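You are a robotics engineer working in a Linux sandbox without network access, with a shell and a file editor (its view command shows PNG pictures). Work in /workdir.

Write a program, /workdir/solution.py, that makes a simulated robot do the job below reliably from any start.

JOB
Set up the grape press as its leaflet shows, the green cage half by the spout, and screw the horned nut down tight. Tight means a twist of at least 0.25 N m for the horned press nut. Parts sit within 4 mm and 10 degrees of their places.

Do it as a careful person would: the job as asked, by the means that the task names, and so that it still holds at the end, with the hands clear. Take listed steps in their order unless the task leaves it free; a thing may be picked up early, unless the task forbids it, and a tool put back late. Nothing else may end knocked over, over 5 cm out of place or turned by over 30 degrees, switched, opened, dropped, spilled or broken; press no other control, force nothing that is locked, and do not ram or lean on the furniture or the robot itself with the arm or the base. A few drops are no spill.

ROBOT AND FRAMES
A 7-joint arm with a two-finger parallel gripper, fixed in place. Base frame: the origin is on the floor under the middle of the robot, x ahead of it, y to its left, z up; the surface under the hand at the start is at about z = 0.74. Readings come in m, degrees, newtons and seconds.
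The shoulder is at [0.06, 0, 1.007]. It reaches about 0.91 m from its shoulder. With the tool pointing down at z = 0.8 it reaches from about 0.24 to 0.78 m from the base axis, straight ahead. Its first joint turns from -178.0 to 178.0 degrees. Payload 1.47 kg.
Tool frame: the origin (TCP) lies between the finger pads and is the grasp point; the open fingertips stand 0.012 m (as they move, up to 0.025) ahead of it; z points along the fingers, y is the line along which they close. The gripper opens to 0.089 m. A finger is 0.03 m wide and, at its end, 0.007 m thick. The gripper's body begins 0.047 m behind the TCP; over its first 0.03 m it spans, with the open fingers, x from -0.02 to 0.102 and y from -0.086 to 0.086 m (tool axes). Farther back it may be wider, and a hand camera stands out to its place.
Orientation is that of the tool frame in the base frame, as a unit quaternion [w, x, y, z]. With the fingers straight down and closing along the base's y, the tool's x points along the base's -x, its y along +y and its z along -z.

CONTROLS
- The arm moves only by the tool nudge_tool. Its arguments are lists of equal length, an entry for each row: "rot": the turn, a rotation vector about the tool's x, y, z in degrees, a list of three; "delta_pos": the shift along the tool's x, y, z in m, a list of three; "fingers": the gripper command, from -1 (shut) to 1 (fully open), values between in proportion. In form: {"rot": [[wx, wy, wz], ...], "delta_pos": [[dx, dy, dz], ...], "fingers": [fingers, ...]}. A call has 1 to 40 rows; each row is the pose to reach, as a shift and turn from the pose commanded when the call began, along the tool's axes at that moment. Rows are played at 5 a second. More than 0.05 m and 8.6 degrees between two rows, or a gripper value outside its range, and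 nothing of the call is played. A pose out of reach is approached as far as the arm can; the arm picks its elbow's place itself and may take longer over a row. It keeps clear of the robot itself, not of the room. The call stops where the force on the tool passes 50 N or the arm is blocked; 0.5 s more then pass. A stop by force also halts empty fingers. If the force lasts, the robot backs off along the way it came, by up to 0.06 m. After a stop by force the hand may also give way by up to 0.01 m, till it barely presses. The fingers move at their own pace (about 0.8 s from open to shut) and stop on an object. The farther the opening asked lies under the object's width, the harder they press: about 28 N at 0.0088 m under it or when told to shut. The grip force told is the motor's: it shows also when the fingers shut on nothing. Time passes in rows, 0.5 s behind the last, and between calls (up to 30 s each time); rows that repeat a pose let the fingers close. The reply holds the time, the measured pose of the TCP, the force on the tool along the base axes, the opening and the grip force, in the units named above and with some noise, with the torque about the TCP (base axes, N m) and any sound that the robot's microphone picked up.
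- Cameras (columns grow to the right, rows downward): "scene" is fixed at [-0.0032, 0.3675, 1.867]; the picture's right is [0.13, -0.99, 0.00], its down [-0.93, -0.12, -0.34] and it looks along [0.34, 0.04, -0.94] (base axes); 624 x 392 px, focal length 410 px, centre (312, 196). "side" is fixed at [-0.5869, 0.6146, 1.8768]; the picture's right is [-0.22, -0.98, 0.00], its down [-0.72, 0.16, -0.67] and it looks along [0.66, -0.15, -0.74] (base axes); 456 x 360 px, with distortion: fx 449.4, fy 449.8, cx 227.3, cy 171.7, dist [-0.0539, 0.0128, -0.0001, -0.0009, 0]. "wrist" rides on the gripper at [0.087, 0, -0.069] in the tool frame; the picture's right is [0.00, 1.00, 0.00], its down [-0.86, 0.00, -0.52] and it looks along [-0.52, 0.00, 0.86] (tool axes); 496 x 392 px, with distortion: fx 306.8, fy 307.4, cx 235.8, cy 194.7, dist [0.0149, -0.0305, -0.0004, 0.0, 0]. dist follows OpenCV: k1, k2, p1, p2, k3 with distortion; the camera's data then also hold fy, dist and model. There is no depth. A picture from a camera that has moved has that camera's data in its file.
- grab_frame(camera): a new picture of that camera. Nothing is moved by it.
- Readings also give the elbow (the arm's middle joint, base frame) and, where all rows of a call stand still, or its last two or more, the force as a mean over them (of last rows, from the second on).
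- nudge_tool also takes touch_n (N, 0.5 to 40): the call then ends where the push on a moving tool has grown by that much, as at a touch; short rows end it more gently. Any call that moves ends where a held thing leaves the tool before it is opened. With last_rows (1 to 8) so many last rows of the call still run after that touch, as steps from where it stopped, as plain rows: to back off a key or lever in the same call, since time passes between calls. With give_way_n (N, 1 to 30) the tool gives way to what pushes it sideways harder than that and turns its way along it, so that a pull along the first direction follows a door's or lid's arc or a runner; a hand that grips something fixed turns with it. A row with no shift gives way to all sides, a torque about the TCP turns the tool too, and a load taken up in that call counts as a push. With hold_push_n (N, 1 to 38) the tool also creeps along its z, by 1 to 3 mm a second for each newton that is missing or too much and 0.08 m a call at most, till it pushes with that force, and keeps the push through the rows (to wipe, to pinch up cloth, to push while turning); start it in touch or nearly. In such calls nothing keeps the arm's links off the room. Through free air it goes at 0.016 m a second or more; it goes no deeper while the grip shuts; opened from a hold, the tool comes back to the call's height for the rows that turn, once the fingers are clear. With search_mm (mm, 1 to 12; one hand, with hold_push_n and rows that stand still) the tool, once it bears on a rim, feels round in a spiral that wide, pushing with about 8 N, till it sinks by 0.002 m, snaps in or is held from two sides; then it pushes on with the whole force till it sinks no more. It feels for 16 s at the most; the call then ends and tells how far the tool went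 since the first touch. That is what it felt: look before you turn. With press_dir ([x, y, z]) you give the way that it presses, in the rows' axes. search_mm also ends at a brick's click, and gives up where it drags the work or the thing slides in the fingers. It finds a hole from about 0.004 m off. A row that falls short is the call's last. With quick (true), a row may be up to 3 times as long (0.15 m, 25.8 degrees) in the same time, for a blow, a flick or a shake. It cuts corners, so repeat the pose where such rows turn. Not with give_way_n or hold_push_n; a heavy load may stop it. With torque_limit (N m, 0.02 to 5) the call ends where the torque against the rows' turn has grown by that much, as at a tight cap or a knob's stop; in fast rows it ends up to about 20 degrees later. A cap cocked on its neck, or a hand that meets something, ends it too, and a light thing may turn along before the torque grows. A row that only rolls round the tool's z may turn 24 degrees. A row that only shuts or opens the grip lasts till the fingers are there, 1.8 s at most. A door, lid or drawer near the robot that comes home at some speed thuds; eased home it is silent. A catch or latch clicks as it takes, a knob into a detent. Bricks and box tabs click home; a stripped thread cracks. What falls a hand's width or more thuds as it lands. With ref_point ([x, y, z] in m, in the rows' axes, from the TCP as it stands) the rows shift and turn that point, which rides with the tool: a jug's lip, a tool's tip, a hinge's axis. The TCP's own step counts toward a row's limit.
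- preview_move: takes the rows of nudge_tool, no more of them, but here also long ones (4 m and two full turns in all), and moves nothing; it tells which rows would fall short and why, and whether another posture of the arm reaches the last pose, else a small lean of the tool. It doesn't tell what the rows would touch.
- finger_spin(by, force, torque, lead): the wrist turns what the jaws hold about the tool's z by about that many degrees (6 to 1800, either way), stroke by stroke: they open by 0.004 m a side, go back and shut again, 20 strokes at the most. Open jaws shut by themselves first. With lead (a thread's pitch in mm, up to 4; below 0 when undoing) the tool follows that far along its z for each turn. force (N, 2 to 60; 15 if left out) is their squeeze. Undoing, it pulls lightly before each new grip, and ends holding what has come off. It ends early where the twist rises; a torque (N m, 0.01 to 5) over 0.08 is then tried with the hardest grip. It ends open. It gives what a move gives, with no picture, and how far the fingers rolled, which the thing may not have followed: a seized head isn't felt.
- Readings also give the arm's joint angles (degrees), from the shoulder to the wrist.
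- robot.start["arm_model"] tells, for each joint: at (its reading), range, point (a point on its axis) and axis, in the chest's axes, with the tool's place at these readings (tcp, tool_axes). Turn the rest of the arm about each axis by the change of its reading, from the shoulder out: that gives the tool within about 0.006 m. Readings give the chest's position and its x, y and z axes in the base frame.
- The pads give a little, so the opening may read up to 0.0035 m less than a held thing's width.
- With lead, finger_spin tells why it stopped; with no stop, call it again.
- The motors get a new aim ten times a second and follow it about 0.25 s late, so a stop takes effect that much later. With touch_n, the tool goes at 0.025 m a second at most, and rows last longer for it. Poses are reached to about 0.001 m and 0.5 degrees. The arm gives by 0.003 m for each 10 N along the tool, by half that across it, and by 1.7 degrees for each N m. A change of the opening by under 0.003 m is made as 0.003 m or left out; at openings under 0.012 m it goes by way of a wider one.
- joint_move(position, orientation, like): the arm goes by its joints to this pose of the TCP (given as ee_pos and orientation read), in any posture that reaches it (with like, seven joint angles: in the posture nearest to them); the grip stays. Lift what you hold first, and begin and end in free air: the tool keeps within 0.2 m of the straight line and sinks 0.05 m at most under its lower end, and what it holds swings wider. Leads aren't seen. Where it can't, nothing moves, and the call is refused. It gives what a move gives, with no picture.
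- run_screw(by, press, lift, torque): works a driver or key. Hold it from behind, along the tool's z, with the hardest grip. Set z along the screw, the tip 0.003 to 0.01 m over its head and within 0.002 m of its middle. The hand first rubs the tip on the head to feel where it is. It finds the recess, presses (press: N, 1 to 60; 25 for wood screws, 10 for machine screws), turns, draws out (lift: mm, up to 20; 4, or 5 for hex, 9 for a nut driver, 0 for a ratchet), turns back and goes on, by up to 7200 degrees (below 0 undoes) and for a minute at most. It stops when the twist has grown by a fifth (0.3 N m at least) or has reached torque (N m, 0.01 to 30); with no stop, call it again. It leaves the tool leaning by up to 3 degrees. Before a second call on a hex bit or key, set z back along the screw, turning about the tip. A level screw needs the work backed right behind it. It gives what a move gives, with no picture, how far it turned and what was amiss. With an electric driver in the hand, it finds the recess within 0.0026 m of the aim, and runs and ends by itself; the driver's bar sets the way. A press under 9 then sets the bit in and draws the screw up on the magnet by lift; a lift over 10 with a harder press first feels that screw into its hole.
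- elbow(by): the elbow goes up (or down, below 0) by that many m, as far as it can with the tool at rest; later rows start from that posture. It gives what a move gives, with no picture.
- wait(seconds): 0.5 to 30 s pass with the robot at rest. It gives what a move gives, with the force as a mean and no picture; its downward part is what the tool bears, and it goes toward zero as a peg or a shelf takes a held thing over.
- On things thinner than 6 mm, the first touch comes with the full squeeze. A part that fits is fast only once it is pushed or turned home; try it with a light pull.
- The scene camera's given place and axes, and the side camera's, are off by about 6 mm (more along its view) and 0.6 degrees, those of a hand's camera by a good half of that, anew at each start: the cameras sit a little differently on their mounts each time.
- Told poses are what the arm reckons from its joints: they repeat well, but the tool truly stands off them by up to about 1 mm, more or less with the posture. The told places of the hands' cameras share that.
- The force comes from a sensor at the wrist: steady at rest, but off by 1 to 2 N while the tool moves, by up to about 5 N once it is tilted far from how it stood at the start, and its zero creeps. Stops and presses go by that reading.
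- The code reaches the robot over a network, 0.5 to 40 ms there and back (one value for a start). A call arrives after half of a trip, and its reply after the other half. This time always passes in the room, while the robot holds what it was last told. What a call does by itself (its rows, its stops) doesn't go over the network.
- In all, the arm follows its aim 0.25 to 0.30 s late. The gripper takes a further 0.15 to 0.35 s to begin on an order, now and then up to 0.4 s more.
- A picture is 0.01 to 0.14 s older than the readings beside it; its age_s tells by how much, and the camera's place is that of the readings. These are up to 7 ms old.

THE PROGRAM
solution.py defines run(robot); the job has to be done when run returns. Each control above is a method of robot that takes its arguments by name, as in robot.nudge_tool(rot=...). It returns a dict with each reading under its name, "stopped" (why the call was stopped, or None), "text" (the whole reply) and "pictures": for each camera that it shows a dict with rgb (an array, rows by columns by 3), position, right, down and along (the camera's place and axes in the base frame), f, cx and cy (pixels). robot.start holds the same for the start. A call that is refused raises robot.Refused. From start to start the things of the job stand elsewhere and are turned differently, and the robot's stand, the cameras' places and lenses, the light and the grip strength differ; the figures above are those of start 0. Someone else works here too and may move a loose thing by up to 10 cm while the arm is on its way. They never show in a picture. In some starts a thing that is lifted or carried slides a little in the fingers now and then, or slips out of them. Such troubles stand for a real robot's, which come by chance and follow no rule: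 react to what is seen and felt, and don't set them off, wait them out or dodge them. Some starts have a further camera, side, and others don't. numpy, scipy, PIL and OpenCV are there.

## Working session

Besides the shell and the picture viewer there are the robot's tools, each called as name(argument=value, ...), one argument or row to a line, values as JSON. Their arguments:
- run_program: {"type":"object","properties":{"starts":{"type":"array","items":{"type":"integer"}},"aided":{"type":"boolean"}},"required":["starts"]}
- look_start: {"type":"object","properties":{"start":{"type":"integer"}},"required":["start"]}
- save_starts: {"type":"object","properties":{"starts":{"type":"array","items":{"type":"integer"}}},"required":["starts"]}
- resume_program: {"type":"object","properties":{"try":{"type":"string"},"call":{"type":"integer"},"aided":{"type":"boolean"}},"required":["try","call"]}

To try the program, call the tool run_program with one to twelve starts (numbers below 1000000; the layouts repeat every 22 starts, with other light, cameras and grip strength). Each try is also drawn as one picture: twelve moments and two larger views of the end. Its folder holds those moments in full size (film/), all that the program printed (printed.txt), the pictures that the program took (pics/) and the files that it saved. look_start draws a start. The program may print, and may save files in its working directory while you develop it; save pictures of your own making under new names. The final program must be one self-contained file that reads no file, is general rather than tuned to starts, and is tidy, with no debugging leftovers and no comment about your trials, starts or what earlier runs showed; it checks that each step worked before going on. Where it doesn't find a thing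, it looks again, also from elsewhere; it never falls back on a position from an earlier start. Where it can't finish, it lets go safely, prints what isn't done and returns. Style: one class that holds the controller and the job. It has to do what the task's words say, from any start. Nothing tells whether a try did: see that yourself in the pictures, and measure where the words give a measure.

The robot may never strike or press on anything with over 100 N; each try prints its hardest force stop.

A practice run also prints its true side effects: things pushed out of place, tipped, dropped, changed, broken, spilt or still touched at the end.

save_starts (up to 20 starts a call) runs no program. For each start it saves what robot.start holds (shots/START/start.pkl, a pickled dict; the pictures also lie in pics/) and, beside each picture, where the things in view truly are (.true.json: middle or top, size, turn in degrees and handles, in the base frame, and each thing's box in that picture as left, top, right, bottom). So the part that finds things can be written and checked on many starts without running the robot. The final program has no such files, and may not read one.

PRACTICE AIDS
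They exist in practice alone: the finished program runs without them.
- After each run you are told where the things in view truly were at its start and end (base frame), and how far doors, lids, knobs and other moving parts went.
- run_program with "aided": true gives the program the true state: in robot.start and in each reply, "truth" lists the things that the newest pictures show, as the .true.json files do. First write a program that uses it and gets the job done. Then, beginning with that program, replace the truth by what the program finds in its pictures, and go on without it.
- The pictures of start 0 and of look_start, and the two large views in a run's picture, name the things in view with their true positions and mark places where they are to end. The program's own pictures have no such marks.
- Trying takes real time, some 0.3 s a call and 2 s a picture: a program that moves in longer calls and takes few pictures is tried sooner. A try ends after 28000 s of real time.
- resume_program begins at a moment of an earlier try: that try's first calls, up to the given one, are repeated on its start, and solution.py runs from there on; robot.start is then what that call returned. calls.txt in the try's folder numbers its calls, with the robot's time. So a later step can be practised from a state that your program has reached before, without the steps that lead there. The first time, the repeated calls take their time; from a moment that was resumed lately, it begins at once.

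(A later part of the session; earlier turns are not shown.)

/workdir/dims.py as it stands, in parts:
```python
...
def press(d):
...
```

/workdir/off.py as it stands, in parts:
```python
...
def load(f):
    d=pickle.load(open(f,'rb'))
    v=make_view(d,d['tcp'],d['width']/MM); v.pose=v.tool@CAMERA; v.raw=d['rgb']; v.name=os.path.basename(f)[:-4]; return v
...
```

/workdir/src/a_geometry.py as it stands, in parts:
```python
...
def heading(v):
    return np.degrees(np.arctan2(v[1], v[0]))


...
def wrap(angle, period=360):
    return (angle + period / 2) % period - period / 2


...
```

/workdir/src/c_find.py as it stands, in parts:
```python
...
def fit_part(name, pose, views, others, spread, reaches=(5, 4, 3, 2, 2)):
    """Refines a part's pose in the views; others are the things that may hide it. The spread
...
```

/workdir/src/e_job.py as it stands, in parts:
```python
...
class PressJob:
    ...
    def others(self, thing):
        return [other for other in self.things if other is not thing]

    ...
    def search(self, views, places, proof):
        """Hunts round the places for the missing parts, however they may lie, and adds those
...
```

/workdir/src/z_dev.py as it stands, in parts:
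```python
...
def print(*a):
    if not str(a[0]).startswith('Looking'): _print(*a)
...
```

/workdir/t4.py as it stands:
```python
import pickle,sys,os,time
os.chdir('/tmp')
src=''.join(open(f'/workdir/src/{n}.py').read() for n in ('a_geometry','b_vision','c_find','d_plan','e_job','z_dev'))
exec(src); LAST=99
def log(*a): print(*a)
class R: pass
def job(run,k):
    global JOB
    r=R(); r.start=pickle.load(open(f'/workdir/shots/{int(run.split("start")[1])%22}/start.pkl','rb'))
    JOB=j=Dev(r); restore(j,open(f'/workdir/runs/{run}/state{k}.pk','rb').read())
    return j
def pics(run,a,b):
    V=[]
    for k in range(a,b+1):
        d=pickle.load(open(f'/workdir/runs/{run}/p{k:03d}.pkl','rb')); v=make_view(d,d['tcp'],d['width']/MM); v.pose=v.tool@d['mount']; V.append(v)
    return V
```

run_program(
  starts=[93,94,95,96,97,98,99,100,101,102,103,104],
)

```text
start 93: the program ran to its end; ended at 1971 s after 997 calls; force stops 0; side effects: none; picture: runs/054_start93/film.png
truly, at the start (base frame, m): black-banded cage half middle [0.19, 0.761, 0.781], turned -26.0 degrees; green-banded cage half middle [0.05, 0.703, 0.781], turned -43.0 degrees; half-moon board middle [0.47, 0.476, 0.756], turned -46.0 degrees; half-moon board middle [0.623, 0.273, 0.756], turned -37.0 degrees; press block middle [0.317, 0.313, 0.752], turned 63.0 degrees; press block middle [0.409, 0.308, 0.752], turned 45.0 degrees; press block middle [0.455, 0.29, 0.752], turned 46.0 degrees; press block middle [0.472, 0.235, 0.752], turned 36.0 degrees; press block middle [0.513, 0.193, 0.752], turned 40.0 degrees; press block middle [0.594, 0.144, 0.752], turned 47.0 degrees; spindle sleeve middle [0.279, 0.395, 0.77], turned -11.0 degrees; red pressure plate middle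 [0.003, 0.542, 0.75], turned -47.0 degrees; brass thrust ring middle [0.18, 0.508, 0.744], turned -57.0 degrees; cage pin middle [0.358, 0.215, 0.779], turned -45.0 degrees; cage pin middle [0.388, 0.185, 0.779], turned -45.0 degrees; brass spout strainer middle [0.424, 0.148, 0.775], turned 45.0 degrees
truly, at the end (base frame, m): black-banded cage half middle [0.331, 0.542, 0.817], turned 135.0 degrees; green-banded cage half middle [0.278, 0.49, 0.817], turned -45.0 degrees; half-moon board middle [0.28, 0.491, 0.792], turned 134.0 degrees; half-moon board middle [0.329, 0.541, 0.792], turned -45.0 degrees; press block middle [0.325, 0.496, 0.802], turned 39.0 degrees; press block middle [0.324, 0.535, 0.826], turned 134.0 degrees; press block middle [0.285, 0.497, 0.826], turned 134.0 degrees; press block middle [0.286, 0.536, 0.802], turned 49.0 degrees; press block middle [0.287, 0.536, 0.85], turned -137.0 degrees; press block middle [0.324, 0.497, 0.85], turned -137.0 degrees; spindle sleeve middle [0.305, 0.516, 0.806], turned 94.0 degrees; red pressure plate middle [0.305, 0.515, 0.871], turned 133.0 degrees; brass thrust ring middle [0.305, 0.515, 0.886], turned 151.0 degrees; cage pin middle [0.372, 0.448, 0.833], turned 180.0 degrees; cage pin middle [0.236, 0.584, 0.833], turned 55.0 degrees; brass spout strainer middle [0.221, 0.433, 0.795], turned -45.0 degrees
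Looking again: the board slipped out of the fingers.
Looking again: the block slipped out of the fingers.
The press is set up and tight.

start 94: the program ran to its end; ended at 2163 s after 1093 calls; force stops 0; side effects: none; picture: runs/054_start94/film.png
truly, at the start (base frame, m): black-banded cage half middle [0.305, 0.705, 0.781], turned -36.0 degrees; green-banded cage half middle [0.212, 0.608, 0.781], turned -41.0 degrees; half-moon board middle [0.546, 0.397, 0.756], turned -26.0 degrees; half-moon board middle [0.685, 0.222, 0.756], turned -52.0 degrees; press block middle [0.385, 0.246, 0.752], turned 51.0 degrees; press block middle [0.493, 0.255, 0.752], turned 36.0 degrees; press block middle [0.519, 0.21, 0.752], turned 47.0 degrees; press block middle [0.545, 0.159, 0.752], turned 49.0 degrees; press block middle [0.6, 0.128, 0.752], turned 50.0 degrees; press block middle [0.624, 0.079, 0.752], turned 50.0 degrees; spindle sleeve middle [0.278, 0.223, 0.77], turned -34.0 degrees; red pressure plate middle [0.106, 0.519, 0.75], turned -43.0 degrees; brass thrust ring middle [0.213, 0.386, 0.744], turned -54.0 degrees; cage pin middle [0.428, 0.144, 0.779], turned -45.0 degrees; cage pin middle [0.459, 0.114, 0.779], turned -45.0 degrees; brass spout strainer middle [0.495, 0.078, 0.775], turned 45.0 degrees
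truly, at the end (base frame, m): black-banded cage half middle [0.401, 0.472, 0.817], turned 135.0 degrees; green-banded cage half middle [0.349, 0.42, 0.817], turned -45.0 degrees; half-moon board middle [0.4, 0.47, 0.792], turned -45.0 degrees; half-moon board middle [0.351, 0.421, 0.792], turned 135.0 degrees; press block middle [0.396, 0.425, 0.802], turned 41.0 degrees; press block middle [0.393, 0.464, 0.826], turned 136.0 degrees; press block middle [0.355, 0.465, 0.802], turned -130.0 degrees; press block middle [0.356, 0.426, 0.826], turned 135.0 degrees; press block middle [0.357, 0.463, 0.85], turned 46.0 degrees; press block middle [0.394, 0.425, 0.85], turned 46.0 degrees; spindle sleeve middle [0.375, 0.446, 0.806], turned 16.0 degrees; red pressure plate middle [0.375, 0.445, 0.872], turned 136.0 degrees; brass thrust ring middle [0.375, 0.445, 0.886], turned 49.0 degrees; cage pin middle [0.442, 0.377, 0.833], turned -180.0 degrees; cage pin middle [0.307, 0.514, 0.833], turned -45.0 degrees; brass spout strainer middle [0.292, 0.363, 0.796], turned 135.0 degrees
Looking again: the sleeve slipped out of the fingers.
Looking again: the fingers closed to 0 mm on the sleeve.
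Looking again: the block slipped out of the fingers.
The press is set up and tight.

start 95: the program ran to its end; ended at 1936 s after 982 calls; force stops 0; side effects: none; picture: runs/054_start95/film.png
truly, at the start (base frame, m): black-banded cage half middle [0.617, 0.223, 0.781], turned -96.0 degrees; green-banded cage half middle [0.48, 0.252, 0.781], turned -100.0 degrees; half-moon board middle [0.613, -0.157, 0.756], turned -90.0 degrees; half-moon board middle [0.654, -0.402, 0.756], turned -84.0 degrees; press block middle [0.401, -0.139, 0.752], turned -23.0 degrees; press block middle [0.489, -0.199, 0.752], turned 2.0 degrees; press block middle [0.469, -0.261, 0.752], turned 13.0 degrees; press block middle [0.51, -0.321, 0.752], turned 0.0 degrees; press block middle [0.459, -0.382, 0.752], turned 5.0 degrees; press block middle [0.405, -0.457, 0.752], turned 37.0 degrees; spindle sleeve middle [0.309, -0.095, 0.77], turned -61.0 degrees; red pressure plate middle [0.332, 0.205, 0.75], turned -99.0 degrees; brass thrust ring middle [0.416, 0.073, 0.744], turned -116.0 degrees; cage pin middle [0.355, -0.251, 0.779], turned -90.0 degrees; cage pin middle [0.355, -0.294, 0.779], turned -90.0 degrees; brass spout strainer middle [0.355, -0.345, 0.775], turned 0.0 degrees
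truly, at the end (base frame, m): black-banded cage half middle [0.567, 0.0, 0.817], turned 90.0 degrees; green-banded cage half middle [0.493, 0.0, 0.817], turned -90.0 degrees; half-moon board middle [0.565, 0.001, 0.792], turned -89.0 degrees; half-moon board middle [0.496, 0.0, 0.792], turned 90.0 degrees; press block middle [0.532, 0.027, 0.802], turned 5.0 degrees; press block middle [0.532, -0.028, 0.802], turned -5.0 degrees; press block middle [0.558, -0.002, 0.826], turned -90.0 degrees; press block middle [0.504, 0.0, 0.826], turned 89.0 degrees; press block middle [0.533, 0.027, 0.85], turned -3.0 degrees; press block middle [0.531, -0.027, 0.85], turned -2.0 degrees; spindle sleeve middle [0.53, 0.0, 0.806], turned -61.0 degrees; red pressure plate middle [0.53, 0.0, 0.871], turned -93.0 degrees; brass thrust ring middle [0.531, 0.0, 0.886], turned 61.0 degrees; cage pin middle [0.53, -0.097, 0.833], turned 135.0 degrees; cage pin middle [0.529, 0.096, 0.833], turned -60.0 degrees; brass spout strainer middle [0.411, 0.0, 0.796], turned -90.0 degrees
Looking again: the board does not show in the fingers as it should.
Looking again: the hand did not get to its place (stopped in row 7: the force on the tool changed by as much as was asked; the commanded pose now lies on the row's line, as far along as the tool got).
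Looking again: a seated part does not show in its place.
The press is set up and tight.

start 96: the program ran to its end; ended at 1944 s after 983 calls; force stops 0; side effects: none; picture: runs/054_start96/film.png
truly, at the start (base frame, m): black-banded cage half middle [0.298, 0.627, 0.781], turned -53.0 degrees; green-banded cage half middle [0.171, 0.565, 0.781], turned -51.0 degrees; half-moon board middle [0.519, 0.371, 0.756], turned -41.0 degrees; half-moon board middle [0.745, 0.225, 0.756], turned -79.0 degrees; press block middle [0.449, 0.29, 0.752], turned 39.0 degrees; press block middle [0.482, 0.238, 0.752], turned 48.0 degrees; press block middle [0.525, 0.217, 0.752], turned 46.0 degrees; press block middle [0.563, 0.185, 0.752], turned 40.0 degrees; press block middle [0.601, 0.132, 0.752], turned 40.0 degrees; press block middle [0.639, 0.043, 0.752], turned 26.0 degrees; spindle sleeve middle [0.357, 0.295, 0.77], turned -25.0 degrees; red pressure plate middle [0.101, 0.478, 0.75], turned -47.0 degrees; brass thrust ring middle [0.247, 0.429, 0.744], turned -80.0 degrees; cage pin middle [0.428, 0.144, 0.779], turned -45.0 degrees; cage pin middle [0.459, 0.114, 0.779], turned -45.0 degrees; brass spout strainer middle [0.495, 0.078, 0.775], turned 45.0 degrees
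truly, at the end (base frame, m): black-banded cage half middle [0.402, 0.472, 0.817], turned 135.0 degrees; green-banded cage half middle [0.349, 0.419, 0.817], turned -45.0 degrees; half-moon board middle [0.4, 0.469, 0.792], turned -45.0 degrees; half-moon board middle [0.35, 0.422, 0.792], turned 136.0 degrees; press block middle [0.396, 0.426, 0.802], turned 40.0 degrees; press block middle [0.357, 0.466, 0.802], turned 48.0 degrees; press block middle [0.394, 0.466, 0.826], turned 133.0 degrees; press block middle [0.354, 0.428, 0.826], turned 133.0 degrees; press block middle [0.357, 0.467, 0.85], turned 42.0 degrees; press block middle [0.394, 0.427, 0.85], turned 42.0 degrees; spindle sleeve middle [0.375, 0.445, 0.806], turned 9.0 degrees; red pressure plate middle [0.374, 0.447, 0.871], turned -49.0 degrees; brass thrust ring middle [0.375, 0.446, 0.886], turned 127.0 degrees; cage pin middle [0.443, 0.378, 0.833], turned -180.0 degrees; cage pin middle [0.306, 0.513, 0.833], turned 58.0 degrees; brass spout strainer middle [0.291, 0.362, 0.795], turned 135.0 degrees
Looking again: the strainer slipped out of the fingers.
The press is set up and tight.

start 97: the program ran to its end; ended at 1643 s after 836 calls; force stops 0; side effects: none; picture: runs/054_start97/film.png
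truly, at the start (base frame, m): black-banded cage half middle [0.3, 0.71, 0.781], turned -46.0 degrees; green-banded cage half middle [0.121, 0.6, 0.781], turned -43.0 degrees; half-moon board middle [0.544, 0.44, 0.756], turned -41.0 degrees; half-moon board middle [0.694, 0.209, 0.756], turned -44.0 degrees; press block middle [0.444, 0.286, 0.752], turned 56.0 degrees; press block middle [0.481, 0.244, 0.752], turned 43.0 degrees; press block middle [0.533, 0.228, 0.752], turned 51.0 degrees; press block middle [0.622, 0.307, 0.752], turned 45.0 degrees; press block middle [0.581, 0.156, 0.752], turned 43.0 degrees; press block middle [0.592, 0.076, 0.752], turned 26.0 degrees; spindle sleeve middle [0.252, 0.287, 0.77], turned -82.0 degrees; red pressure plate middle [0.099, 0.481, 0.75], turned -36.0 degrees; brass thrust ring middle [0.228, 0.439, 0.744], turned -8.0 degrees; cage pin middle [0.428, 0.144, 0.779], turned -45.0 degrees; cage pin middle [0.459, 0.114, 0.779], turned -45.0 degrees; brass spout strainer middle [0.495, 0.078, 0.775], turned 45.0 degrees
truly, at the end (base frame, m): black-banded cage half middle [0.4, 0.472, 0.817], turned 135.0 degrees; green-banded cage half middle [0.349, 0.42, 0.817], turned -45.0 degrees; half-moon board middle [0.4, 0.47, 0.792], turned -45.0 degrees; half-moon board middle [0.351, 0.42, 0.792], turned 135.0 degrees; press block middle [0.395, 0.426, 0.802], turned 41.0 degrees; press block middle [0.357, 0.466, 0.802], turned -130.0 degrees; press block middle [0.393, 0.465, 0.826], turned 135.0 degrees; press block middle [0.357, 0.425, 0.826], turned -45.0 degrees; press block middle [0.357, 0.464, 0.85], turned 45.0 degrees; press block middle [0.396, 0.426, 0.85], turned 46.0 degrees; spindle sleeve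 middle [0.375, 0.446, 0.806], turned -157.0 degrees; red pressure plate middle [0.375, 0.444, 0.872], turned 135.0 degrees; brass thrust ring middle [0.375, 0.445, 0.886], turned -128.0 degrees; cage pin middle [0.443, 0.377, 0.833], turned -180.0 degrees; cage pin middle [0.307, 0.513, 0.833], turned 75.0 degrees; brass spout strainer middle [0.291, 0.362, 0.795], turned 135.0 degrees
Looking again: a seated part does not show in its place.
The press is set up and tight.

start 98: the program ran to its end; ended at 4024 s after 1911 calls; force stops 0; side effects: none; picture: runs/054_start98/film.png
truly, at the start (base frame, m): black-banded cage half middle [0.22, 0.726, 0.781], turned -48.0 degrees; green-banded cage half middle [0.152, 0.614, 0.781], turned -40.0 degrees; half-moon board middle [0.538, 0.379, 0.756], turned -60.0 degrees; half-moon board middle [0.689, 0.221, 0.756], turned -28.0 degrees; press block middle [0.406, 0.291, 0.752], turned 37.0 degrees; press block middle [0.47, 0.252, 0.752], turned 48.0 degrees; press block middle [0.495, 0.207, 0.752], turned 49.0 degrees; press block middle [0.553, 0.188, 0.752], turned 48.0 degrees; press block middle [0.591, 0.151, 0.752], turned 44.0 degrees; press block middle [0.638, 0.06, 0.752], turned 40.0 degrees; spindle sleeve middle [0.361, 0.324, 0.77], turned -69.0 degrees; red pressure plate middle [0.111, 0.503, 0.75], turned -42.0 degrees; brass thrust ring middle [0.174, 0.44, 0.744], turned -74.0 degrees; cage pin middle [0.428, 0.144, 0.779], turned -45.0 degrees; cage pin middle [0.459, 0.114, 0.779], turned -45.0 degrees; brass spout strainer middle [0.495, 0.078, 0.775], turned 45.0 degrees
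truly, at the end (base frame, m): black-banded cage half middle [0.401, 0.471, 0.817], turned 135.0 degrees; green-banded cage half middle [0.349, 0.419, 0.817], turned -45.0 degrees; half-moon board middle [0.4, 0.471, 0.792], turned -45.0 degrees; half-moon board middle [0.351, 0.421, 0.792], turned 135.0 degrees; press block middle [0.396, 0.426, 0.802], turned 40.0 degrees; press block middle [0.356, 0.466, 0.802], turned -131.0 degrees; press block middle [0.394, 0.465, 0.826], turned 132.0 degrees; press block middle [0.355, 0.427, 0.826], turned 133.0 degrees; press block middle [0.359, 0.466, 0.85], turned 42.0 degrees; press block middle [0.394, 0.427, 0.85], turned 42.0 degrees; spindle sleeve middle [0.375, 0.446, 0.806], turned -39.0 degrees; red pressure plate middle [0.375, 0.446, 0.871], turned -49.0 degrees; brass thrust ring middle [0.375, 0.447, 0.886], turned -47.0 degrees; cage pin middle [0.306, 0.514, 0.833], turned -55.0 degrees; cage pin middle [0.443, 0.378, 0.833], turned 165.0 degrees; brass spout strainer middle [0.29, 0.361, 0.795], turned -45.0 degrees
Looking again: the pin did not stay as it was put.
Looking again: a seated part does not show in its place.
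Looking again: the green did not go down to its seat.
Looking again: a seated part does not show in its place.
Looking again: the green did not go down to its seat.
The press is set up and tight.

start 99: the program ran to its end; ended at 1634 s after 810 calls; force stops 0; side effects: none; picture: runs/054_start99/film.png
truly, at the start (base frame, m): black-banded cage half middle [0.276, 0.688, 0.781], turned -60.0 degrees; green-banded cage half middle [0.152, 0.613, 0.781], turned -40.0 degrees; half-moon board middle [0.575, 0.383, 0.756], turned -75.0 degrees; half-moon board middle [0.71, 0.239, 0.756], turned -48.0 degrees; press block middle [0.441, 0.313, 0.752], turned 64.0 degrees; press block middle [0.497, 0.267, 0.752], turned 45.0 degrees; press block middle [0.516, 0.214, 0.752], turned 52.0 degrees; press block middle [0.555, 0.18, 0.752], turned 38.0 degrees; press block middle [0.626, 0.161, 0.752], turned 35.0 degrees; press block middle [0.589, 0.012, 0.752], turned 33.0 degrees; spindle sleeve middle [0.378, 0.229, 0.77], turned -41.0 degrees; red pressure plate middle [0.076, 0.45, 0.75], turned -51.0 degrees; brass thrust ring middle [0.222, 0.364, 0.744], turned -32.0 degrees; cage pin middle [0.428, 0.144, 0.779], turned -45.0 degrees; cage pin middle [0.459, 0.114, 0.779], turned -45.0 degrees; brass spout strainer middle [0.495, 0.078, 0.775], turned 45.0 degrees
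truly, at the end (base frame, m): black-banded cage half middle [0.401, 0.471, 0.817], turned 135.0 degrees; green-banded cage half middle [0.35, 0.419, 0.817], turned -45.0 degrees; half-moon board middle [0.4, 0.47, 0.792], turned -45.0 degrees; half-moon board middle [0.351, 0.421, 0.792], turned 134.0 degrees; press block middle [0.395, 0.426, 0.802], turned -140.0 degrees; press block middle [0.356, 0.466, 0.802], turned 49.0 degrees; press block middle [0.393, 0.466, 0.826], turned 133.0 degrees; press block middle [0.354, 0.429, 0.826], turned 133.0 degrees; press block middle [0.358, 0.467, 0.85], turned -139.0 degrees; press block middle [0.394, 0.426, 0.85], turned 42.0 degrees; spindle sleeve middle [0.375, 0.446, 0.806], turned -131.0 degrees; red pressure plate middle [0.374, 0.446, 0.871], turned -49.0 degrees; brass thrust ring middle [0.375, 0.446, 0.886], turned -111.0 degrees; cage pin middle [0.443, 0.377, 0.833], turned -180.0 degrees; cage pin middle [0.307, 0.514, 0.833], turned -15.0 degrees; brass spout strainer middle [0.292, 0.362, 0.795], turned -45.0 degrees
The press is set up and tight.

start 100: the program ran to its end; ended at 1798 s after 905 calls; force stops 0; side effects: none; picture: runs/054_start100/film.png
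truly, at the start (base frame, m): black-banded cage half middle [0.272, 0.655, 0.781], turned -45.0 degrees; green-banded cage half middle [0.144, 0.602, 0.781], turned -48.0 degrees; half-moon board middle [0.606, 0.399, 0.756], turned -64.0 degrees; half-moon board middle [0.779, 0.317, 0.756], turned -65.0 degrees; press block middle [0.449, 0.312, 0.752], turned 51.0 degrees; press block middle [0.455, 0.25, 0.752], turned 45.0 degrees; press block middle [0.535, 0.26, 0.752], turned 44.0 degrees; press block middle [0.562, 0.179, 0.752], turned 39.0 degrees; press block middle [0.621, 0.144, 0.752], turned 43.0 degrees; press block middle [0.743, 0.157, 0.752], turned 49.0 degrees; spindle sleeve middle [0.325, 0.183, 0.77], turned -45.0 degrees; red pressure plate middle [0.233, 0.436, 0.75], turned -58.0 degrees; brass thrust ring middle [0.174, 0.341, 0.744], turned -65.0 degrees; cage pin middle [0.428, 0.144, 0.779], turned -45.0 degrees; cage pin middle [0.459, 0.114, 0.779], turned -45.0 degrees; brass spout strainer middle [0.495, 0.078, 0.775], turned 45.0 degrees
truly, at the end (base frame, m): black-banded cage half middle [0.401, 0.472, 0.817], turned 135.0 degrees; green-banded cage half middle [0.349, 0.42, 0.817], turned -45.0 degrees; half-moon board middle [0.4, 0.469, 0.792], turned -45.0 degrees; half-moon board middle [0.35, 0.422, 0.792], turned 135.0 degrees; press block middle [0.356, 0.465, 0.802], turned -131.0 degrees; press block middle [0.394, 0.425, 0.802], turned -141.0 degrees; press block middle [0.394, 0.462, 0.826], turned -47.0 degrees; press block middle [0.354, 0.427, 0.826], turned 133.0 degrees; press block middle [0.358, 0.465, 0.85], turned 42.0 degrees; press block middle [0.394, 0.425, 0.849], turned -138.0 degrees; spindle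 sleeve middle [0.375, 0.445, 0.806], turned 44.0 degrees; red pressure plate middle [0.375, 0.445, 0.871], turned 131.0 degrees; brass thrust ring middle [0.376, 0.445, 0.886], turned -54.0 degrees; cage pin middle [0.443, 0.378, 0.833], turned -180.0 degrees; cage pin middle [0.307, 0.514, 0.833], turned -150.0 degrees; brass spout strainer middle [0.29, 0.362, 0.795], turned -45.0 degrees
Looking again: a seated part does not show in its place.
The press is set up and tight.

start 101: the program ran to its end; ended at 1745 s after 907 calls; force stops 0; side effects: none; picture: runs/054_start101/film.png
truly, at the start (base frame, m): black-banded cage half middle [0.298, 0.647, 0.781], turned -55.0 degrees; green-banded cage half middle [0.155, 0.571, 0.781], turned -38.0 degrees; half-moon board middle [0.538, 0.436, 0.756], turned -68.0 degrees; half-moon board middle [0.688, 0.304, 0.756], turned -69.0 degrees; press block middle [0.272, 0.301, 0.752], turned 73.0 degrees; press block middle [0.437, 0.276, 0.752], turned 59.0 degrees; press block middle [0.531, 0.254, 0.752], turned 41.0 degrees; press block middle [0.581, 0.221, 0.752], turned 41.0 degrees; press block middle [0.617, 0.162, 0.752], turned 25.0 degrees; press block middle [0.731, 0.147, 0.752], turned 31.0 degrees; spindle sleeve middle [0.308, 0.2, 0.77], turned -25.0 degrees; red pressure plate middle [0.08, 0.468, 0.75], turned -16.0 degrees; brass thrust ring middle [0.221, 0.412, 0.744], turned -12.0 degrees; cage pin middle [0.428, 0.144, 0.779], turned -45.0 degrees; cage pin middle [0.459, 0.114, 0.779], turned -45.0 degrees; brass spout strainer middle [0.495, 0.078, 0.775], turned 45.0 degrees
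truly, at the end (base frame, m): black-banded cage half middle [0.401, 0.472, 0.817], turned 135.0 degrees; green-banded cage half middle [0.349, 0.42, 0.817], turned -45.0 degrees; half-moon board middle [0.401, 0.471, 0.792], turned -45.0 degrees; half-moon board middle [0.351, 0.421, 0.792], turned 135.0 degrees; press block middle [0.357, 0.466, 0.802], turned -131.0 degrees; press block middle [0.395, 0.427, 0.802], turned 40.0 degrees; press block middle [0.395, 0.466, 0.826], turned 135.0 degrees; press block middle [0.355, 0.427, 0.826], turned 134.0 degrees; press block middle [0.357, 0.466, 0.85], turned 43.0 degrees; press block middle [0.395, 0.428, 0.85], turned 44.0 degrees; spindle sleeve middle [0.376, 0.446, 0.806], turned 65.0 degrees; red pressure plate middle [0.376, 0.446, 0.872], turned -46.0 degrees; brass thrust ring middle [0.376, 0.446, 0.886], turned -134.0 degrees; cage pin middle [0.443, 0.378, 0.833], turned 180.0 degrees; cage pin middle [0.307, 0.513, 0.833], turned 59.0 degrees; brass spout strainer middle [0.292, 0.362, 0.795], turned -45.0 degrees
Looking again: the fingers closed to 0 mm on the board.
Looking again: the block slipped out of the fingers.
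The press is set up and tight.

start 102: the program ran to its end; ended at 1582 s after 841 calls; force stops 0; side effects: none; picture: runs/054_start102/film.png
truly, at the start (base frame, m): black-banded cage half middle [0.324, 0.65, 0.781], turned -26.0 degrees; green-banded cage half middle [0.144, 0.569, 0.781], turned -44.0 degrees; half-moon board middle [0.536, 0.42, 0.756], turned -31.0 degrees; half-moon board middle [0.728, 0.208, 0.756], turned -39.0 degrees; press block middle [0.42, 0.298, 0.752], turned 55.0 degrees; press block middle [0.49, 0.259, 0.752], turned 36.0 degrees; press block middle [0.522, 0.204, 0.752], turned 52.0 degrees; press block middle [0.555, 0.165, 0.752], turned 52.0 degrees; press block middle [0.617, 0.292, 0.752], turned 36.0 degrees; press block middle [0.631, 0.1, 0.752], turned 32.0 degrees; spindle sleeve middle [0.316, 0.205, 0.77], turned -13.0 degrees; red pressure plate middle [0.091, 0.451, 0.75], turned -44.0 degrees; brass thrust ring middle [0.223, 0.421, 0.744], turned -15.0 degrees; cage pin middle [0.428, 0.144, 0.779], turned -45.0 degrees; cage pin middle [0.459, 0.114, 0.779], turned -45.0 degrees; brass spout strainer middle [0.495, 0.078, 0.775], turned 45.0 degrees
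truly, at the end (base frame, m): black-banded cage half middle [0.401, 0.471, 0.817], turned 135.0 degrees; green-banded cage half middle [0.348, 0.419, 0.817], turned -45.0 degrees; half-moon board middle [0.399, 0.47, 0.792], turned -45.0 degrees; half-moon board middle [0.351, 0.421, 0.792], turned 134.0 degrees; press block middle [0.395, 0.424, 0.802], turned -139.0 degrees; press block middle [0.393, 0.464, 0.826], turned 136.0 degrees; press block middle [0.356, 0.465, 0.802], turned 50.0 degrees; press block middle [0.356, 0.463, 0.85], turned 46.0 degrees; press block middle [0.357, 0.426, 0.826], turned -44.0 degrees; press block middle [0.396, 0.425, 0.85], turned 46.0 degrees; spindle sleeve middle [0.375, 0.446, 0.806], turned 62.0 degrees; red pressure plate middle [0.375, 0.444, 0.872], turned 137.0 degrees; brass thrust ring middle [0.375, 0.444, 0.886], turned -104.0 degrees; cage pin middle [0.443, 0.377, 0.833], turned -180.0 degrees; cage pin middle [0.306, 0.514, 0.833], turned 74.0 degrees; brass spout strainer middle [0.292, 0.363, 0.796], turned -45.0 degrees
The press is set up and tight.

start 103: the program ran to its end; ended at 1773 s after 891 calls; force stops 0; side effects: none; picture: runs/054_start103/film.png
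truly, at the start (base frame, m): black-banded cage half middle [0.284, 0.683, 0.781], turned -56.0 degrees; green-banded cage half middle [0.178, 0.568, 0.781], turned -38.0 degrees; half-moon board middle [0.567, 0.419, 0.756], turned -46.0 degrees; half-moon board middle [0.745, 0.288, 0.756], turned -77.0 degrees; press block middle [0.466, 0.363, 0.752], turned 63.0 degrees; press block middle [0.503, 0.305, 0.752], turned 43.0 degrees; press block middle [0.493, 0.218, 0.752], turned 52.0 degrees; press block middle [0.544, 0.168, 0.752], turned 48.0 degrees; press block middle [0.626, 0.159, 0.752], turned 32.0 degrees; press block middle [0.707, 0.119, 0.752], turned 82.0 degrees; spindle sleeve middle [0.353, 0.256, 0.77], turned -11.0 degrees; red pressure plate middle [0.069, 0.48, 0.75], turned -45.0 degrees; brass thrust ring middle [0.184, 0.396, 0.744], turned -21.0 degrees; cage pin middle [0.428, 0.144, 0.779], turned -45.0 degrees; cage pin middle [0.459, 0.114, 0.779], turned -45.0 degrees; brass spout strainer middle [0.495, 0.078, 0.775], turned 45.0 degrees
truly, at the end (base frame, m): black-banded cage half middle [0.401, 0.471, 0.817], turned 135.0 degrees; green-banded cage half middle [0.349, 0.42, 0.817], turned -45.0 degrees; half-moon board middle [0.399, 0.469, 0.792], turned -45.0 degrees; half-moon board middle [0.35, 0.421, 0.792], turned 136.0 degrees; press block middle [0.395, 0.427, 0.85], turned -134.0 degrees; press block middle [0.395, 0.427, 0.802], turned 40.0 degrees; press block middle [0.355, 0.466, 0.802], turned 50.0 degrees; press block middle [0.393, 0.465, 0.826], turned 135.0 degrees; press block middle [0.355, 0.428, 0.826], turned -45.0 degrees; press block middle [0.356, 0.463, 0.85], turned -134.0 degrees; spindle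 sleeve middle [0.375, 0.446, 0.806], turned -11.0 degrees; red pressure plate middle [0.376, 0.446, 0.872], turned 136.0 degrees; brass thrust ring middle [0.375, 0.445, 0.886], turned -20.0 degrees; cage pin middle [0.443, 0.378, 0.833], turned 180.0 degrees; cage pin middle [0.306, 0.514, 0.833], turned 45.0 degrees; brass spout strainer middle [0.29, 0.362, 0.795], turned 135.0 degrees
Looking again: the fingers closed to 0 mm on the block.
The press is set up and tight.

start 104: the program ran to its end; ended at 1581 s after 823 calls; force stops 0; side effects: none; picture: runs/054_start104/film.png
truly, at the start (base frame, m): black-banded cage half middle [0.22, 0.699, 0.781], turned -43.0 degrees; green-banded cage half middle [0.162, 0.581, 0.781], turned -40.0 degrees; half-moon board middle [0.555, 0.369, 0.756], turned -53.0 degrees; half-moon board middle [0.734, 0.228, 0.756], turned -54.0 degrees; press block middle [0.329, 0.312, 0.752], turned 35.0 degrees; press block middle [0.483, 0.269, 0.752], turned 44.0 degrees; press block middle [0.516, 0.231, 0.752], turned 52.0 degrees; press block middle [0.637, 0.304, 0.752], turned 40.0 degrees; press block middle [0.623, 0.183, 0.752], turned 32.0 degrees; press block middle [0.566, 0.02, 0.752], turned 20.0 degrees; spindle sleeve middle [0.362, 0.233, 0.77], turned -15.0 degrees; red pressure plate middle [0.081, 0.481, 0.75], turned -54.0 degrees; brass thrust ring middle [0.172, 0.387, 0.744], turned -71.0 degrees; cage pin middle [0.428, 0.144, 0.779], turned -45.0 degrees; cage pin middle [0.459, 0.114, 0.779], turned -45.0 degrees; brass spout strainer middle [0.495, 0.078, 0.775], turned 45.0 degrees
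truly, at the end (base frame, m): black-banded cage half middle [0.401, 0.472, 0.817], turned 135.0 degrees; green-banded cage half middle [0.349, 0.419, 0.817], turned -45.0 degrees; half-moon board middle [0.399, 0.47, 0.792], turned -45.0 degrees; half-moon board middle [0.351, 0.42, 0.792], turned 135.0 degrees; press block middle [0.396, 0.426, 0.802], turned -140.0 degrees; press block middle [0.356, 0.464, 0.802], turned 39.0 degrees; press block middle [0.394, 0.466, 0.826], turned 132.0 degrees; press block middle [0.357, 0.427, 0.826], turned 133.0 degrees; press block middle [0.357, 0.467, 0.85], turned -139.0 degrees; press block middle [0.394, 0.427, 0.85], turned 42.0 degrees; spindle sleeve middle [0.375, 0.446, 0.806], turned 76.0 degrees; red pressure plate middle [0.375, 0.447, 0.871], turned -50.0 degrees; brass thrust ring middle [0.375, 0.446, 0.886], turned 135.0 degrees; cage pin middle [0.443, 0.377, 0.833], turned 180.0 degrees; cage pin middle [0.306, 0.514, 0.833], turned 45.0 degrees; brass spout strainer middle [0.292, 0.362, 0.795], turned 135.0 degrees
The press is set up and tight.
```

```bash
cd /workdir && ls runs/054_start98 | head -20; ls runs/054_start98/pics | tail -4; cat runs/054_start98/printed.txt | head; for s in 81 83 87 84; do echo "== $s"; sed -n '/=== step 17/,$p' runs/052_start$s/log.txt | grep "turn\|tighten\|nut \[" | tail -7 | cut -c1-260; done
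```

```text
calls.txt
film
film.png
pics
printed.txt
solution.py
995_wrist.json
995_wrist.png
998_wrist.json
998_wrist.png
Looking again: the pin did not stay as it was put.
Looking again: a seated part does not show in its place.
Looking again: the green did not go down to its seat.
Looking again: a seated part does not show in its place.
Looking again: the green did not go down to its seat.
The press is set up and tight.
== 81
  nut [-0.3 -0.3 151.9|-149.5 0.0 0.0] [0.7  0.47 0.35 0.33 0.3  0.32 0.33]
  turn 180 2.5 [-0.4 -0.0 177.2|30.6 -0.0 179.8] [-1.2, -0.3, 3.1] [-0.05, 0.01, -0.02] 155.3 None
  nut [-0.0 -0.1 150.9|-149.4 0.0 0.0] [0.7  0.44 0.29 0.28 0.26 0.27 0.27]
  turn 181 2.5 [-0.3 -0.1 176.4|126.0 -0.1 -180.0] [-0.4, -0.4, 1.9] [-0.24, 0.17, -0.12] 62.3 stopped in row 35: the torque 
  nut [-0.0 0.0 150.7|-41.2 0.0 0.0] [0.78 0.3  0.26 0.5  0.29 0.28 0.29]
  tighten True 0.01 [0.12, 0.19, 0.22, 0.26, 0.29, 0.3, 0.34, 0.37, 0.31, 0.36, 0.41, 0.47, 0.8, 0.78]
    nut [-0.0 0.5 150.3|-98.0 0.0 0.0] horned nut
== 83
  nut [0.1 -0.0 152.4|-150.0 0.0 0.0] [0.76 0.61 0.48 0.45 0.43 0.43 0.52]
  turn 181 2.5 [1.5 1.1 178.1|29.7 0.2 -179.9] [-0.7, -3.3, 3.4] [-0.11, 0.03, 0.03] 156.1 None
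  nut [0.1 0.1 151.3|-150.6 0.0 0.0] [0.8  0.65 0.48 0.44 0.45 0.42 0.5 ]
  turn 180 2.5 [-0.7 1.7 177.2|137.1 -0.0 -179.8] [0.2, -0.5, 1.9] [-0.33, 0.08, -0.15] 51.1 stopped in row 30: the torque 
  nut [0.3 0.2 151.0|-30.0 0.0 0.0] [0.74 0.39 0.39 0.58 0.38 0.4  0.39]
  tighten True -0.01 [0.23, 0.26, 0.31, 0.25, 0.26, 0.44, 0.47, 0.37, 0.33, 0.3, 0.38, 0.39, 0.59, 0.61]
    nut [-0.1 1.2 151.2|-90.1 0.0 0.0] horned nut
== 87
  nut [0.1 -0.2 152.1|-149.3 0.0 0.0] [0.68 0.5  0.39 0.34 0.31 0.34 0.39]
  turn 180 2.5 [0.3 -0.1 177.5|30.4 0.2 180.0] [0.0, 0.7, 5.0] [-0.11, 0.07, 0.02] 155.7 None
  nut [0.2 -0.1 151.1|-149.0 0.0 0.0] [0.68 0.44 0.37 0.35 0.31 0.28 0.34]
  turn 180 2.5 [-0.2 0.3 175.9|136.0 -0.0 -179.9] [0.9, 1.5, -0.5] [-0.11, 0.21, 0.08] 52.8 stopped in row 32: the torque 
  nut [0.0 -0.0 150.9|-30.8 0.0 0.0] [0.69 0.23 0.23 0.38 0.26 0.27 0.28]
  tighten True -0.01 [0.18, 0.25, 0.2, 0.25, 0.22, 0.35, 0.22, 0.32, 0.3, 0.52, 0.48, 0.34, 0.58, 0.55]
    nut [-0.0 -0.6 151.7|-88.2 0.0 0.0] horned nut
== 84
  nut [-0.0 0.1 152.2|-149.0 0.0 0.0] [0.78 0.61 0.46 0.45 0.43 0.44 0.48]
  turn 181 2.5 [0.5 0.3 177.0|30.1 -0.0 179.8] [-1.3, -1.6, 4.7] [0.07, -0.03, -0.02] 155.9 None
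  nut [0.1 0.2 151.1|-149.6 0.0 0.0] [0.78 0.6  0.44 0.42 0.39 0.42 0.41]
  turn 180 2.5 [0.4 0.3 176.9|119.5 0.2 -179.7] [-0.1, 0.5, -0.2] [0.38, -0.21, -0.15] 68.5 stopped in row 38: the torque 
  nut [0.5 0.2 150.7|-47.5 0.0 0.0] [0.85 0.39 0.39 0.57 0.38 0.37 0.39]
  tighten True -0.06 [0.03, 0.13, 0.22, 0.21, 0.23, 0.35, 0.38, 0.06, 0.27, 0.25, 0.39, 0.37, 0.51, 0.54]
    nut [0.3 -0.2 151.0|-107.9 0.0 0.0] horned nut
```

```bash
cd /workdir && cat > t30.py <<'E'
import numpy as np,re
T={81:"393 427 850 -138;396 426 802 40;356 466 802 49;394 466 826 132;354 429 826 -47;358 468 850 41",
82:"396 425 802 -140;357 467 802 -131;394 466 826 133;354 429 826 -47;357 466 850 -140;393 425 850 41",
83:"395 426 802 -140;392 465 826 -44;355 427 826 136;356 466 802 48;356 465 850 -134;395 427 850 46",
84:"396 426 802 40;357 468 802 49;395 465 826 132;354 429 826 133;358 468 850 41;393 427 850 42",
85:"396 427 802 40;356 466 802 49;394 464 826 132;356 428 826 -48;358 467 850 41;393 426 850 42",
87:"396 426 802 41;355 466 802 50;392 465 826 135;355 426 826 136;355 463 850 46;395 426 850 46",
88:"395 425 802 -140;356 466 802 50;393 465 826 -46;356 427 826 135;356 466 850 44;394 426 850 44",
89:"395 425 850 51;395 427 802 40;356 466 802 50;393 465 826 135;356 426 826 -45;356 464 850 46",
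90:"395 426 802 -140;355 465 802 50;393 465 826 135;355 426 826 136;357 463 850 46;396 425 850 46",
91:"355 466 802 -130;396 427 802 40;394 466 826 135;356 427 826 -45;358 466 850 43;396 427 850 44",
92:"396 425 802 50;358 466 802 48;395 427 850 44;358 465 850 -137;395 465 826 -47;355 428 826 134"}
c=np.array([374.77,445.48]); R=np.array([[-.7071,-.7071],[.7071,-.7071]])
for s,t in T.items():
    B=np.array([[float(x) for x in b.split()] for b in t.split(';')])
    P=(B[:,:2]-c)@R.T
    L=open(f'runs/052_start{s}/log.txt').read().split('=== step end')[1]
    E=np.array([[float(x) for x in re.split(r'[ |]',m)] for m in re.findall(r'block \[(.*?)\]',L)])
    out=[]
    for k in np.lexsort((P.sum(1),B[:,2])):
        e=min((e for e in E if abs(e[2]+752-B[k,2])<5),key=lambda e:np.hypot(*(e[:2]-P[k])))
        nom=np.round(P[k]/27)*27; d=P[k]-nom; de=e[:2]-nom
        out.append('%4.1f %4.1f %2.0f (%4.1f %4.1f %2.0f)'%(*d,(B[k,3]+135+45)%90-45,*de,(e[3]+45)%90-45))
    print(s,' | '.join(out), re.search(r'plate \[(.*?)\]',L).group(1))
E
python3 t30.py
```

```text
81 -1.2 -0.8  4 (-0.7 -1.1  5) | -1.2  1.8 -5 (-1.2  1.5 -5) | -1.1 -0.9 -3 ( 0.4 -2.3 -0) | -0.7 -3.0 -2 ( 0.8 -2.1  0) | -4.1 -0.8 -4 (-1.7 -0.8  0) |  0.2 -1.0 -3 (-0.8 -0.7  0) -0.2 -0.8 121.9|-90.2 0.0 0.0
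82 -2.7 -0.8  4 (-1.3 -0.9  5) | -0.5  2.5 -5 (-0.4  1.1 -5) | -1.1 -0.9 -2 ( 0.1 -2.3  0) | -0.7 -3.0 -2 ( 0.2 -2.0  0) | -1.9 -0.1 -5 ( 0.8 -0.8  0) |  1.6  0.4 -4 ( 0.8  0.4 -0) -0.2 -1.0 122.2|-89.8 0.0 0.0
83 -1.2 -0.8  3 (-0.4 -1.3  3) | -0.5  1.1 -5 (-0.3  0.6 -5) |  1.0 -1.6  1 ( 0.9 -2.3 -0) |  0.0 -0.9  1 ( 0.1 -2.2  0) | -0.5 -0.1  1 (-1.2 -1.0  0) | -1.2  0.4  1 (-1.4  0.0 -0) -0.4 -0.9 122.0|90.0 0.0 0.0
84 -3.4 -1.5  4 (-1.5 -1.3  5) | -1.2  1.8 -5 (-0.7  1.4 -5) | -1.1  0.5 -3 ( 0.6 -1.1  0) | -0.7 -3.0 -2 ( 0.4 -2.1  0) | -4.1 -0.8 -4 (-1.5  0.3  0) |  0.2 -1.0 -3 (-0.7 -0.4  0) 0.7 0.0 122.0|-89.5 0.0 0.0
85 -1.2 -0.8  4 ( 0.0 -1.6  5) | -1.9  1.1 -5 (-1.5  0.8 -5) |  0.3  0.5 -3 ( 1.0 -0.7  0) | -1.4 -0.9 -3 (-0.3  0.1 -0) | -3.4 -0.1 -4 (-1.5  0.2 -0) |  0.9 -0.3 -3 (-0.3 -0.4  0) 0.2 -0.1 122.2|-89.9 0.0 0.0
87 -0.5 -1.5  5 (-0.8 -1.8  5) | -1.2  1.8 -4 (-1.4  1.1 -5) |  1.0 -1.6  0 ( 0.7 -2.1 -0) |  0.8 -0.2  1 ( 0.0 -1.9  0) |  1.6  0.6  1 (-1.4 -0.4  0) | -0.5  1.1  1 (-1.0 -0.1 -0) -0.2 -0.8 122.1|90.2 0.0 0.0
88 -1.2 -0.8  5 (-1.7 -1.0  5) |  0.2  1.8 -5 ( 0.0  1.6 -5) |  0.3 -0.9 -1 ( 0.4 -1.1 -0) | -0.7 -0.2  0 ( 0.1 -0.5 -0) | -1.2 -0.8 -1 (-1.1 -0.5  0) |  0.2  0.4 -1 (-0.8  0.1  0) 0.0 -0.3 122.0|90.2 0.0 0.0
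89 -1.2 -0.8  5 (-1.2 -1.7  5) | -1.2  0.4 -5 (-0.8  0.4 -5) |  0.3 -0.9  0 ( 0.2 -1.2 -0) |  0.0  0.5  0 ( 0.2 -0.2 -0) |  0.2  0.6  1 (-0.2 -0.3  0) |  0.2  1.8  6 (-0.8  0.7  5) 0.3 0.1 122.0|90.1 0.0 0.0
90  0.2 -0.8  5 (-0.5 -1.7  5) | -0.5  1.1 -5 (-0.6  0.4 -5) |  0.3 -0.9  0 (-0.4 -1.7 -0) |  0.8 -0.2  1 ( 0.1 -1.3  0) |  0.2  2.0  1 (-1.0  0.5  0) | -0.5  2.5  1 (-0.4  0.9 -0) -1.0 -0.0 122.1|90.2 0.0 0.0
91 -0.5 -1.5  5 ( 0.2 -1.9  5) | -1.9  1.1 -5 (-1.2  1.1 -5) | -1.1 -0.9  0 ( 0.2 -0.7 -0) | -0.7 -0.2  0 ( 0.1  0.5  0) | -2.7  0.6 -2 (-1.3  0.1 -0) | -1.9  1.1 -1 (-1.8  0.3  0) -0.4 0.4 122.0|-90.1 0.0 0.0
92 -2.7  0.6  3 (-1.6 -0.2  3) | -0.5  2.5  5 (-0.4  1.6  5) | -1.1  0.5 -2 (-0.5 -0.9 -0) | -0.7 -1.6 -1 ( 0.3 -1.8 -0) | -1.9  1.3 -2 (-0.6  0.9  0) | -1.2  0.4 -1 (-1.2 -0.5  0) -0.4 -1.1 122.0|-90.2 0.0 0.0
```

```bash
cd /workdir && cat > t31.py <<'E'
exec(open('/workdir/t4.py').read())
import glob,re
for s in (81,82,83,84,85,87,88,89,90,91,92):
    run=f'052_start{s}'; j=job(run,17)
    n=max(int(f[-7:-4]) for f in glob.glob(f'/workdir/runs/{run}/p*.pkl'))
    out=[]
    for k in (n-4,n-2,n-1,n):
        v=pics(run,k,k)
        d=pickle.load(open(f'/workdir/runs/{run}/p{k:03d}.pkl','rb'))
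        for t,(nm,p) in zip(j.things,d['things']): t.pose=p
        pl=next(t for t in j.things if t.name=='plate')
        f=fit_part('plate',pl.pose,v,j.others(pl),[1,1,.5,0,0,3])
        out.append('%.1f(%.2f)'%(wrap(heading((inv(j.press.pose)@f.pose)[:,0])-90,180),f.mean))
    L=open(f'/workdir/runs/{run}/log.txt').read()
    _print(s,*out,re.findall(r'tighten True.*',L)[-1][13:], re.findall(r'nut \[(.*?)\]',L)[-2:])
E
python3 t31.py
```

```text
81 -0.3(0.67) -0.3(0.67) -0.3(0.65) -0.5(0.47) 0.01 [0.12, 0.19, 0.22, 0.26, 0.29, 0.3, 0.34, 0.37, 0.31, 0.36, 0.41, 0.47, 0.8, 0.78] ['-0.0 0.0 150.7|-41.2 0.0 0.0', '-0.0 0.5 150.3|-98.0 0.0 0.0']
82 0.1(0.64) 0.1(0.60) 0.0(0.61) -0.3(0.40) 0.0 [0.26, 0.49, 0.6, 0.48, 0.59, 0.37, 0.33, 0.41, 0.59, 0.44, 0.39, 0.41, 0.69, 0.61] ['0.1 0.0 150.4|-49.6 0.0 0.0', '1.0 0.1 150.3|-114.5 0.0 0.0']
83 -0.2(0.77) -0.1(0.72) -0.2(0.75) -0.0(0.58) -0.01 [0.23, 0.26, 0.31, 0.25, 0.26, 0.44, 0.47, 0.37, 0.33, 0.3, 0.38, 0.39, 0.59, 0.61] ['0.3 0.2 151.0|-30.0 0.0 0.0', '-0.1 1.2 151.2|-90.1 0.0 0.0']
84 0.0(0.75) 0.1(0.77) 0.1(0.77) -0.4(0.61) -0.06 [0.03, 0.13, 0.22, 0.21, 0.23, 0.35, 0.38, 0.06, 0.27, 0.25, 0.39, 0.37, 0.51, 0.54] ['0.5 0.2 150.7|-47.5 0.0 0.0', '0.3 -0.2 151.0|-107.9 0.0 0.0']
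85 -0.1(0.65) -0.0(0.66) -0.1(0.68) -0.3(0.42) -0.01 [0.36, 0.39, 0.44, 0.43, 0.47, 0.28, 0.48, 0.49, 0.45, 0.43, 0.57, 0.42, 0.5, 0.52] ['0.1 0.2 150.6|-48.8 0.0 0.0', '-0.1 -0.5 151.5|-106.3 0.0 0.0']
87 0.1(0.60) 0.2(0.61) 0.1(0.62) 0.3(0.42) -0.01 [0.18, 0.25, 0.2, 0.25, 0.22, 0.35, 0.22, 0.32, 0.3, 0.52, 0.48, 0.34, 0.58, 0.55] ['0.0 -0.0 150.9|-30.8 0.0 0.0', '-0.0 -0.6 151.7|-88.2 0.0 0.0']
88 0.0(0.79) -0.0(0.78) -0.1(0.72) 0.2(0.56) 0.01 [-0.04, 0.01, -0.02, 0.17, 0.23, 0.22, 0.32, 0.36, 0.31, 0.41, 0.35, 0.37, 0.52, 0.53] ['0.2 -0.1 150.8|-31.1 0.0 0.0', '-0.4 0.1 150.3|-87.7 0.0 0.0']
89 -0.1(0.73) -0.1(0.71) -0.1(0.73) 0.0(0.59) 0.01 [-0.05, 0.1, 0.05, 0.2, 0.23, 0.36, 0.32, 0.4, 0.4, 0.43, 0.46, 0.47, 0.55, 0.6] ['0.0 0.1 150.7|-23.7 0.0 0.0', '-0.1 0.4 151.0|-74.7 0.0 0.0']
90 0.1(0.64) 0.1(0.66) 0.1(0.65) 0.4(0.51) 0.01 [0.13, 0.0, 0.01, 0.09, 0.26, 0.31, 0.19, 0.28, 0.33, 0.28, 0.26, 0.32, 0.53, 0.57] ['-0.1 -0.1 150.5|-33.0 0.0 0.0', '-0.1 -0.3 150.0|-89.1 0.0 0.0']
91 -0.2(0.74) -0.2(0.77) -0.3(0.73) -0.2(0.64) 0.0 [0.36, 0.55, 0.39, 0.49, 0.4, 0.36, 0.37, 0.4, 0.51, 0.45, 0.55, 0.4, 0.72, 0.65] ['-0.2 0.2 150.7|-34.1 0.0 0.0', '-0.3 -0.2 150.8|-101.8 0.0 0.0']
92 -0.3(0.72) -0.2(0.74) -0.2(0.74) -0.3(0.52) 0.01 [0.23, 0.27, 0.53, 0.24, 0.28, 0.19, 0.4, 0.14, 0.49, 0.6, 0.35, 0.51, 0.65, 0.55] ['-0.0 0.2 150.6|-44.1 0.0 0.0', '-0.2 -0.0 151.7|-108.5 0.0 0.0']
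```

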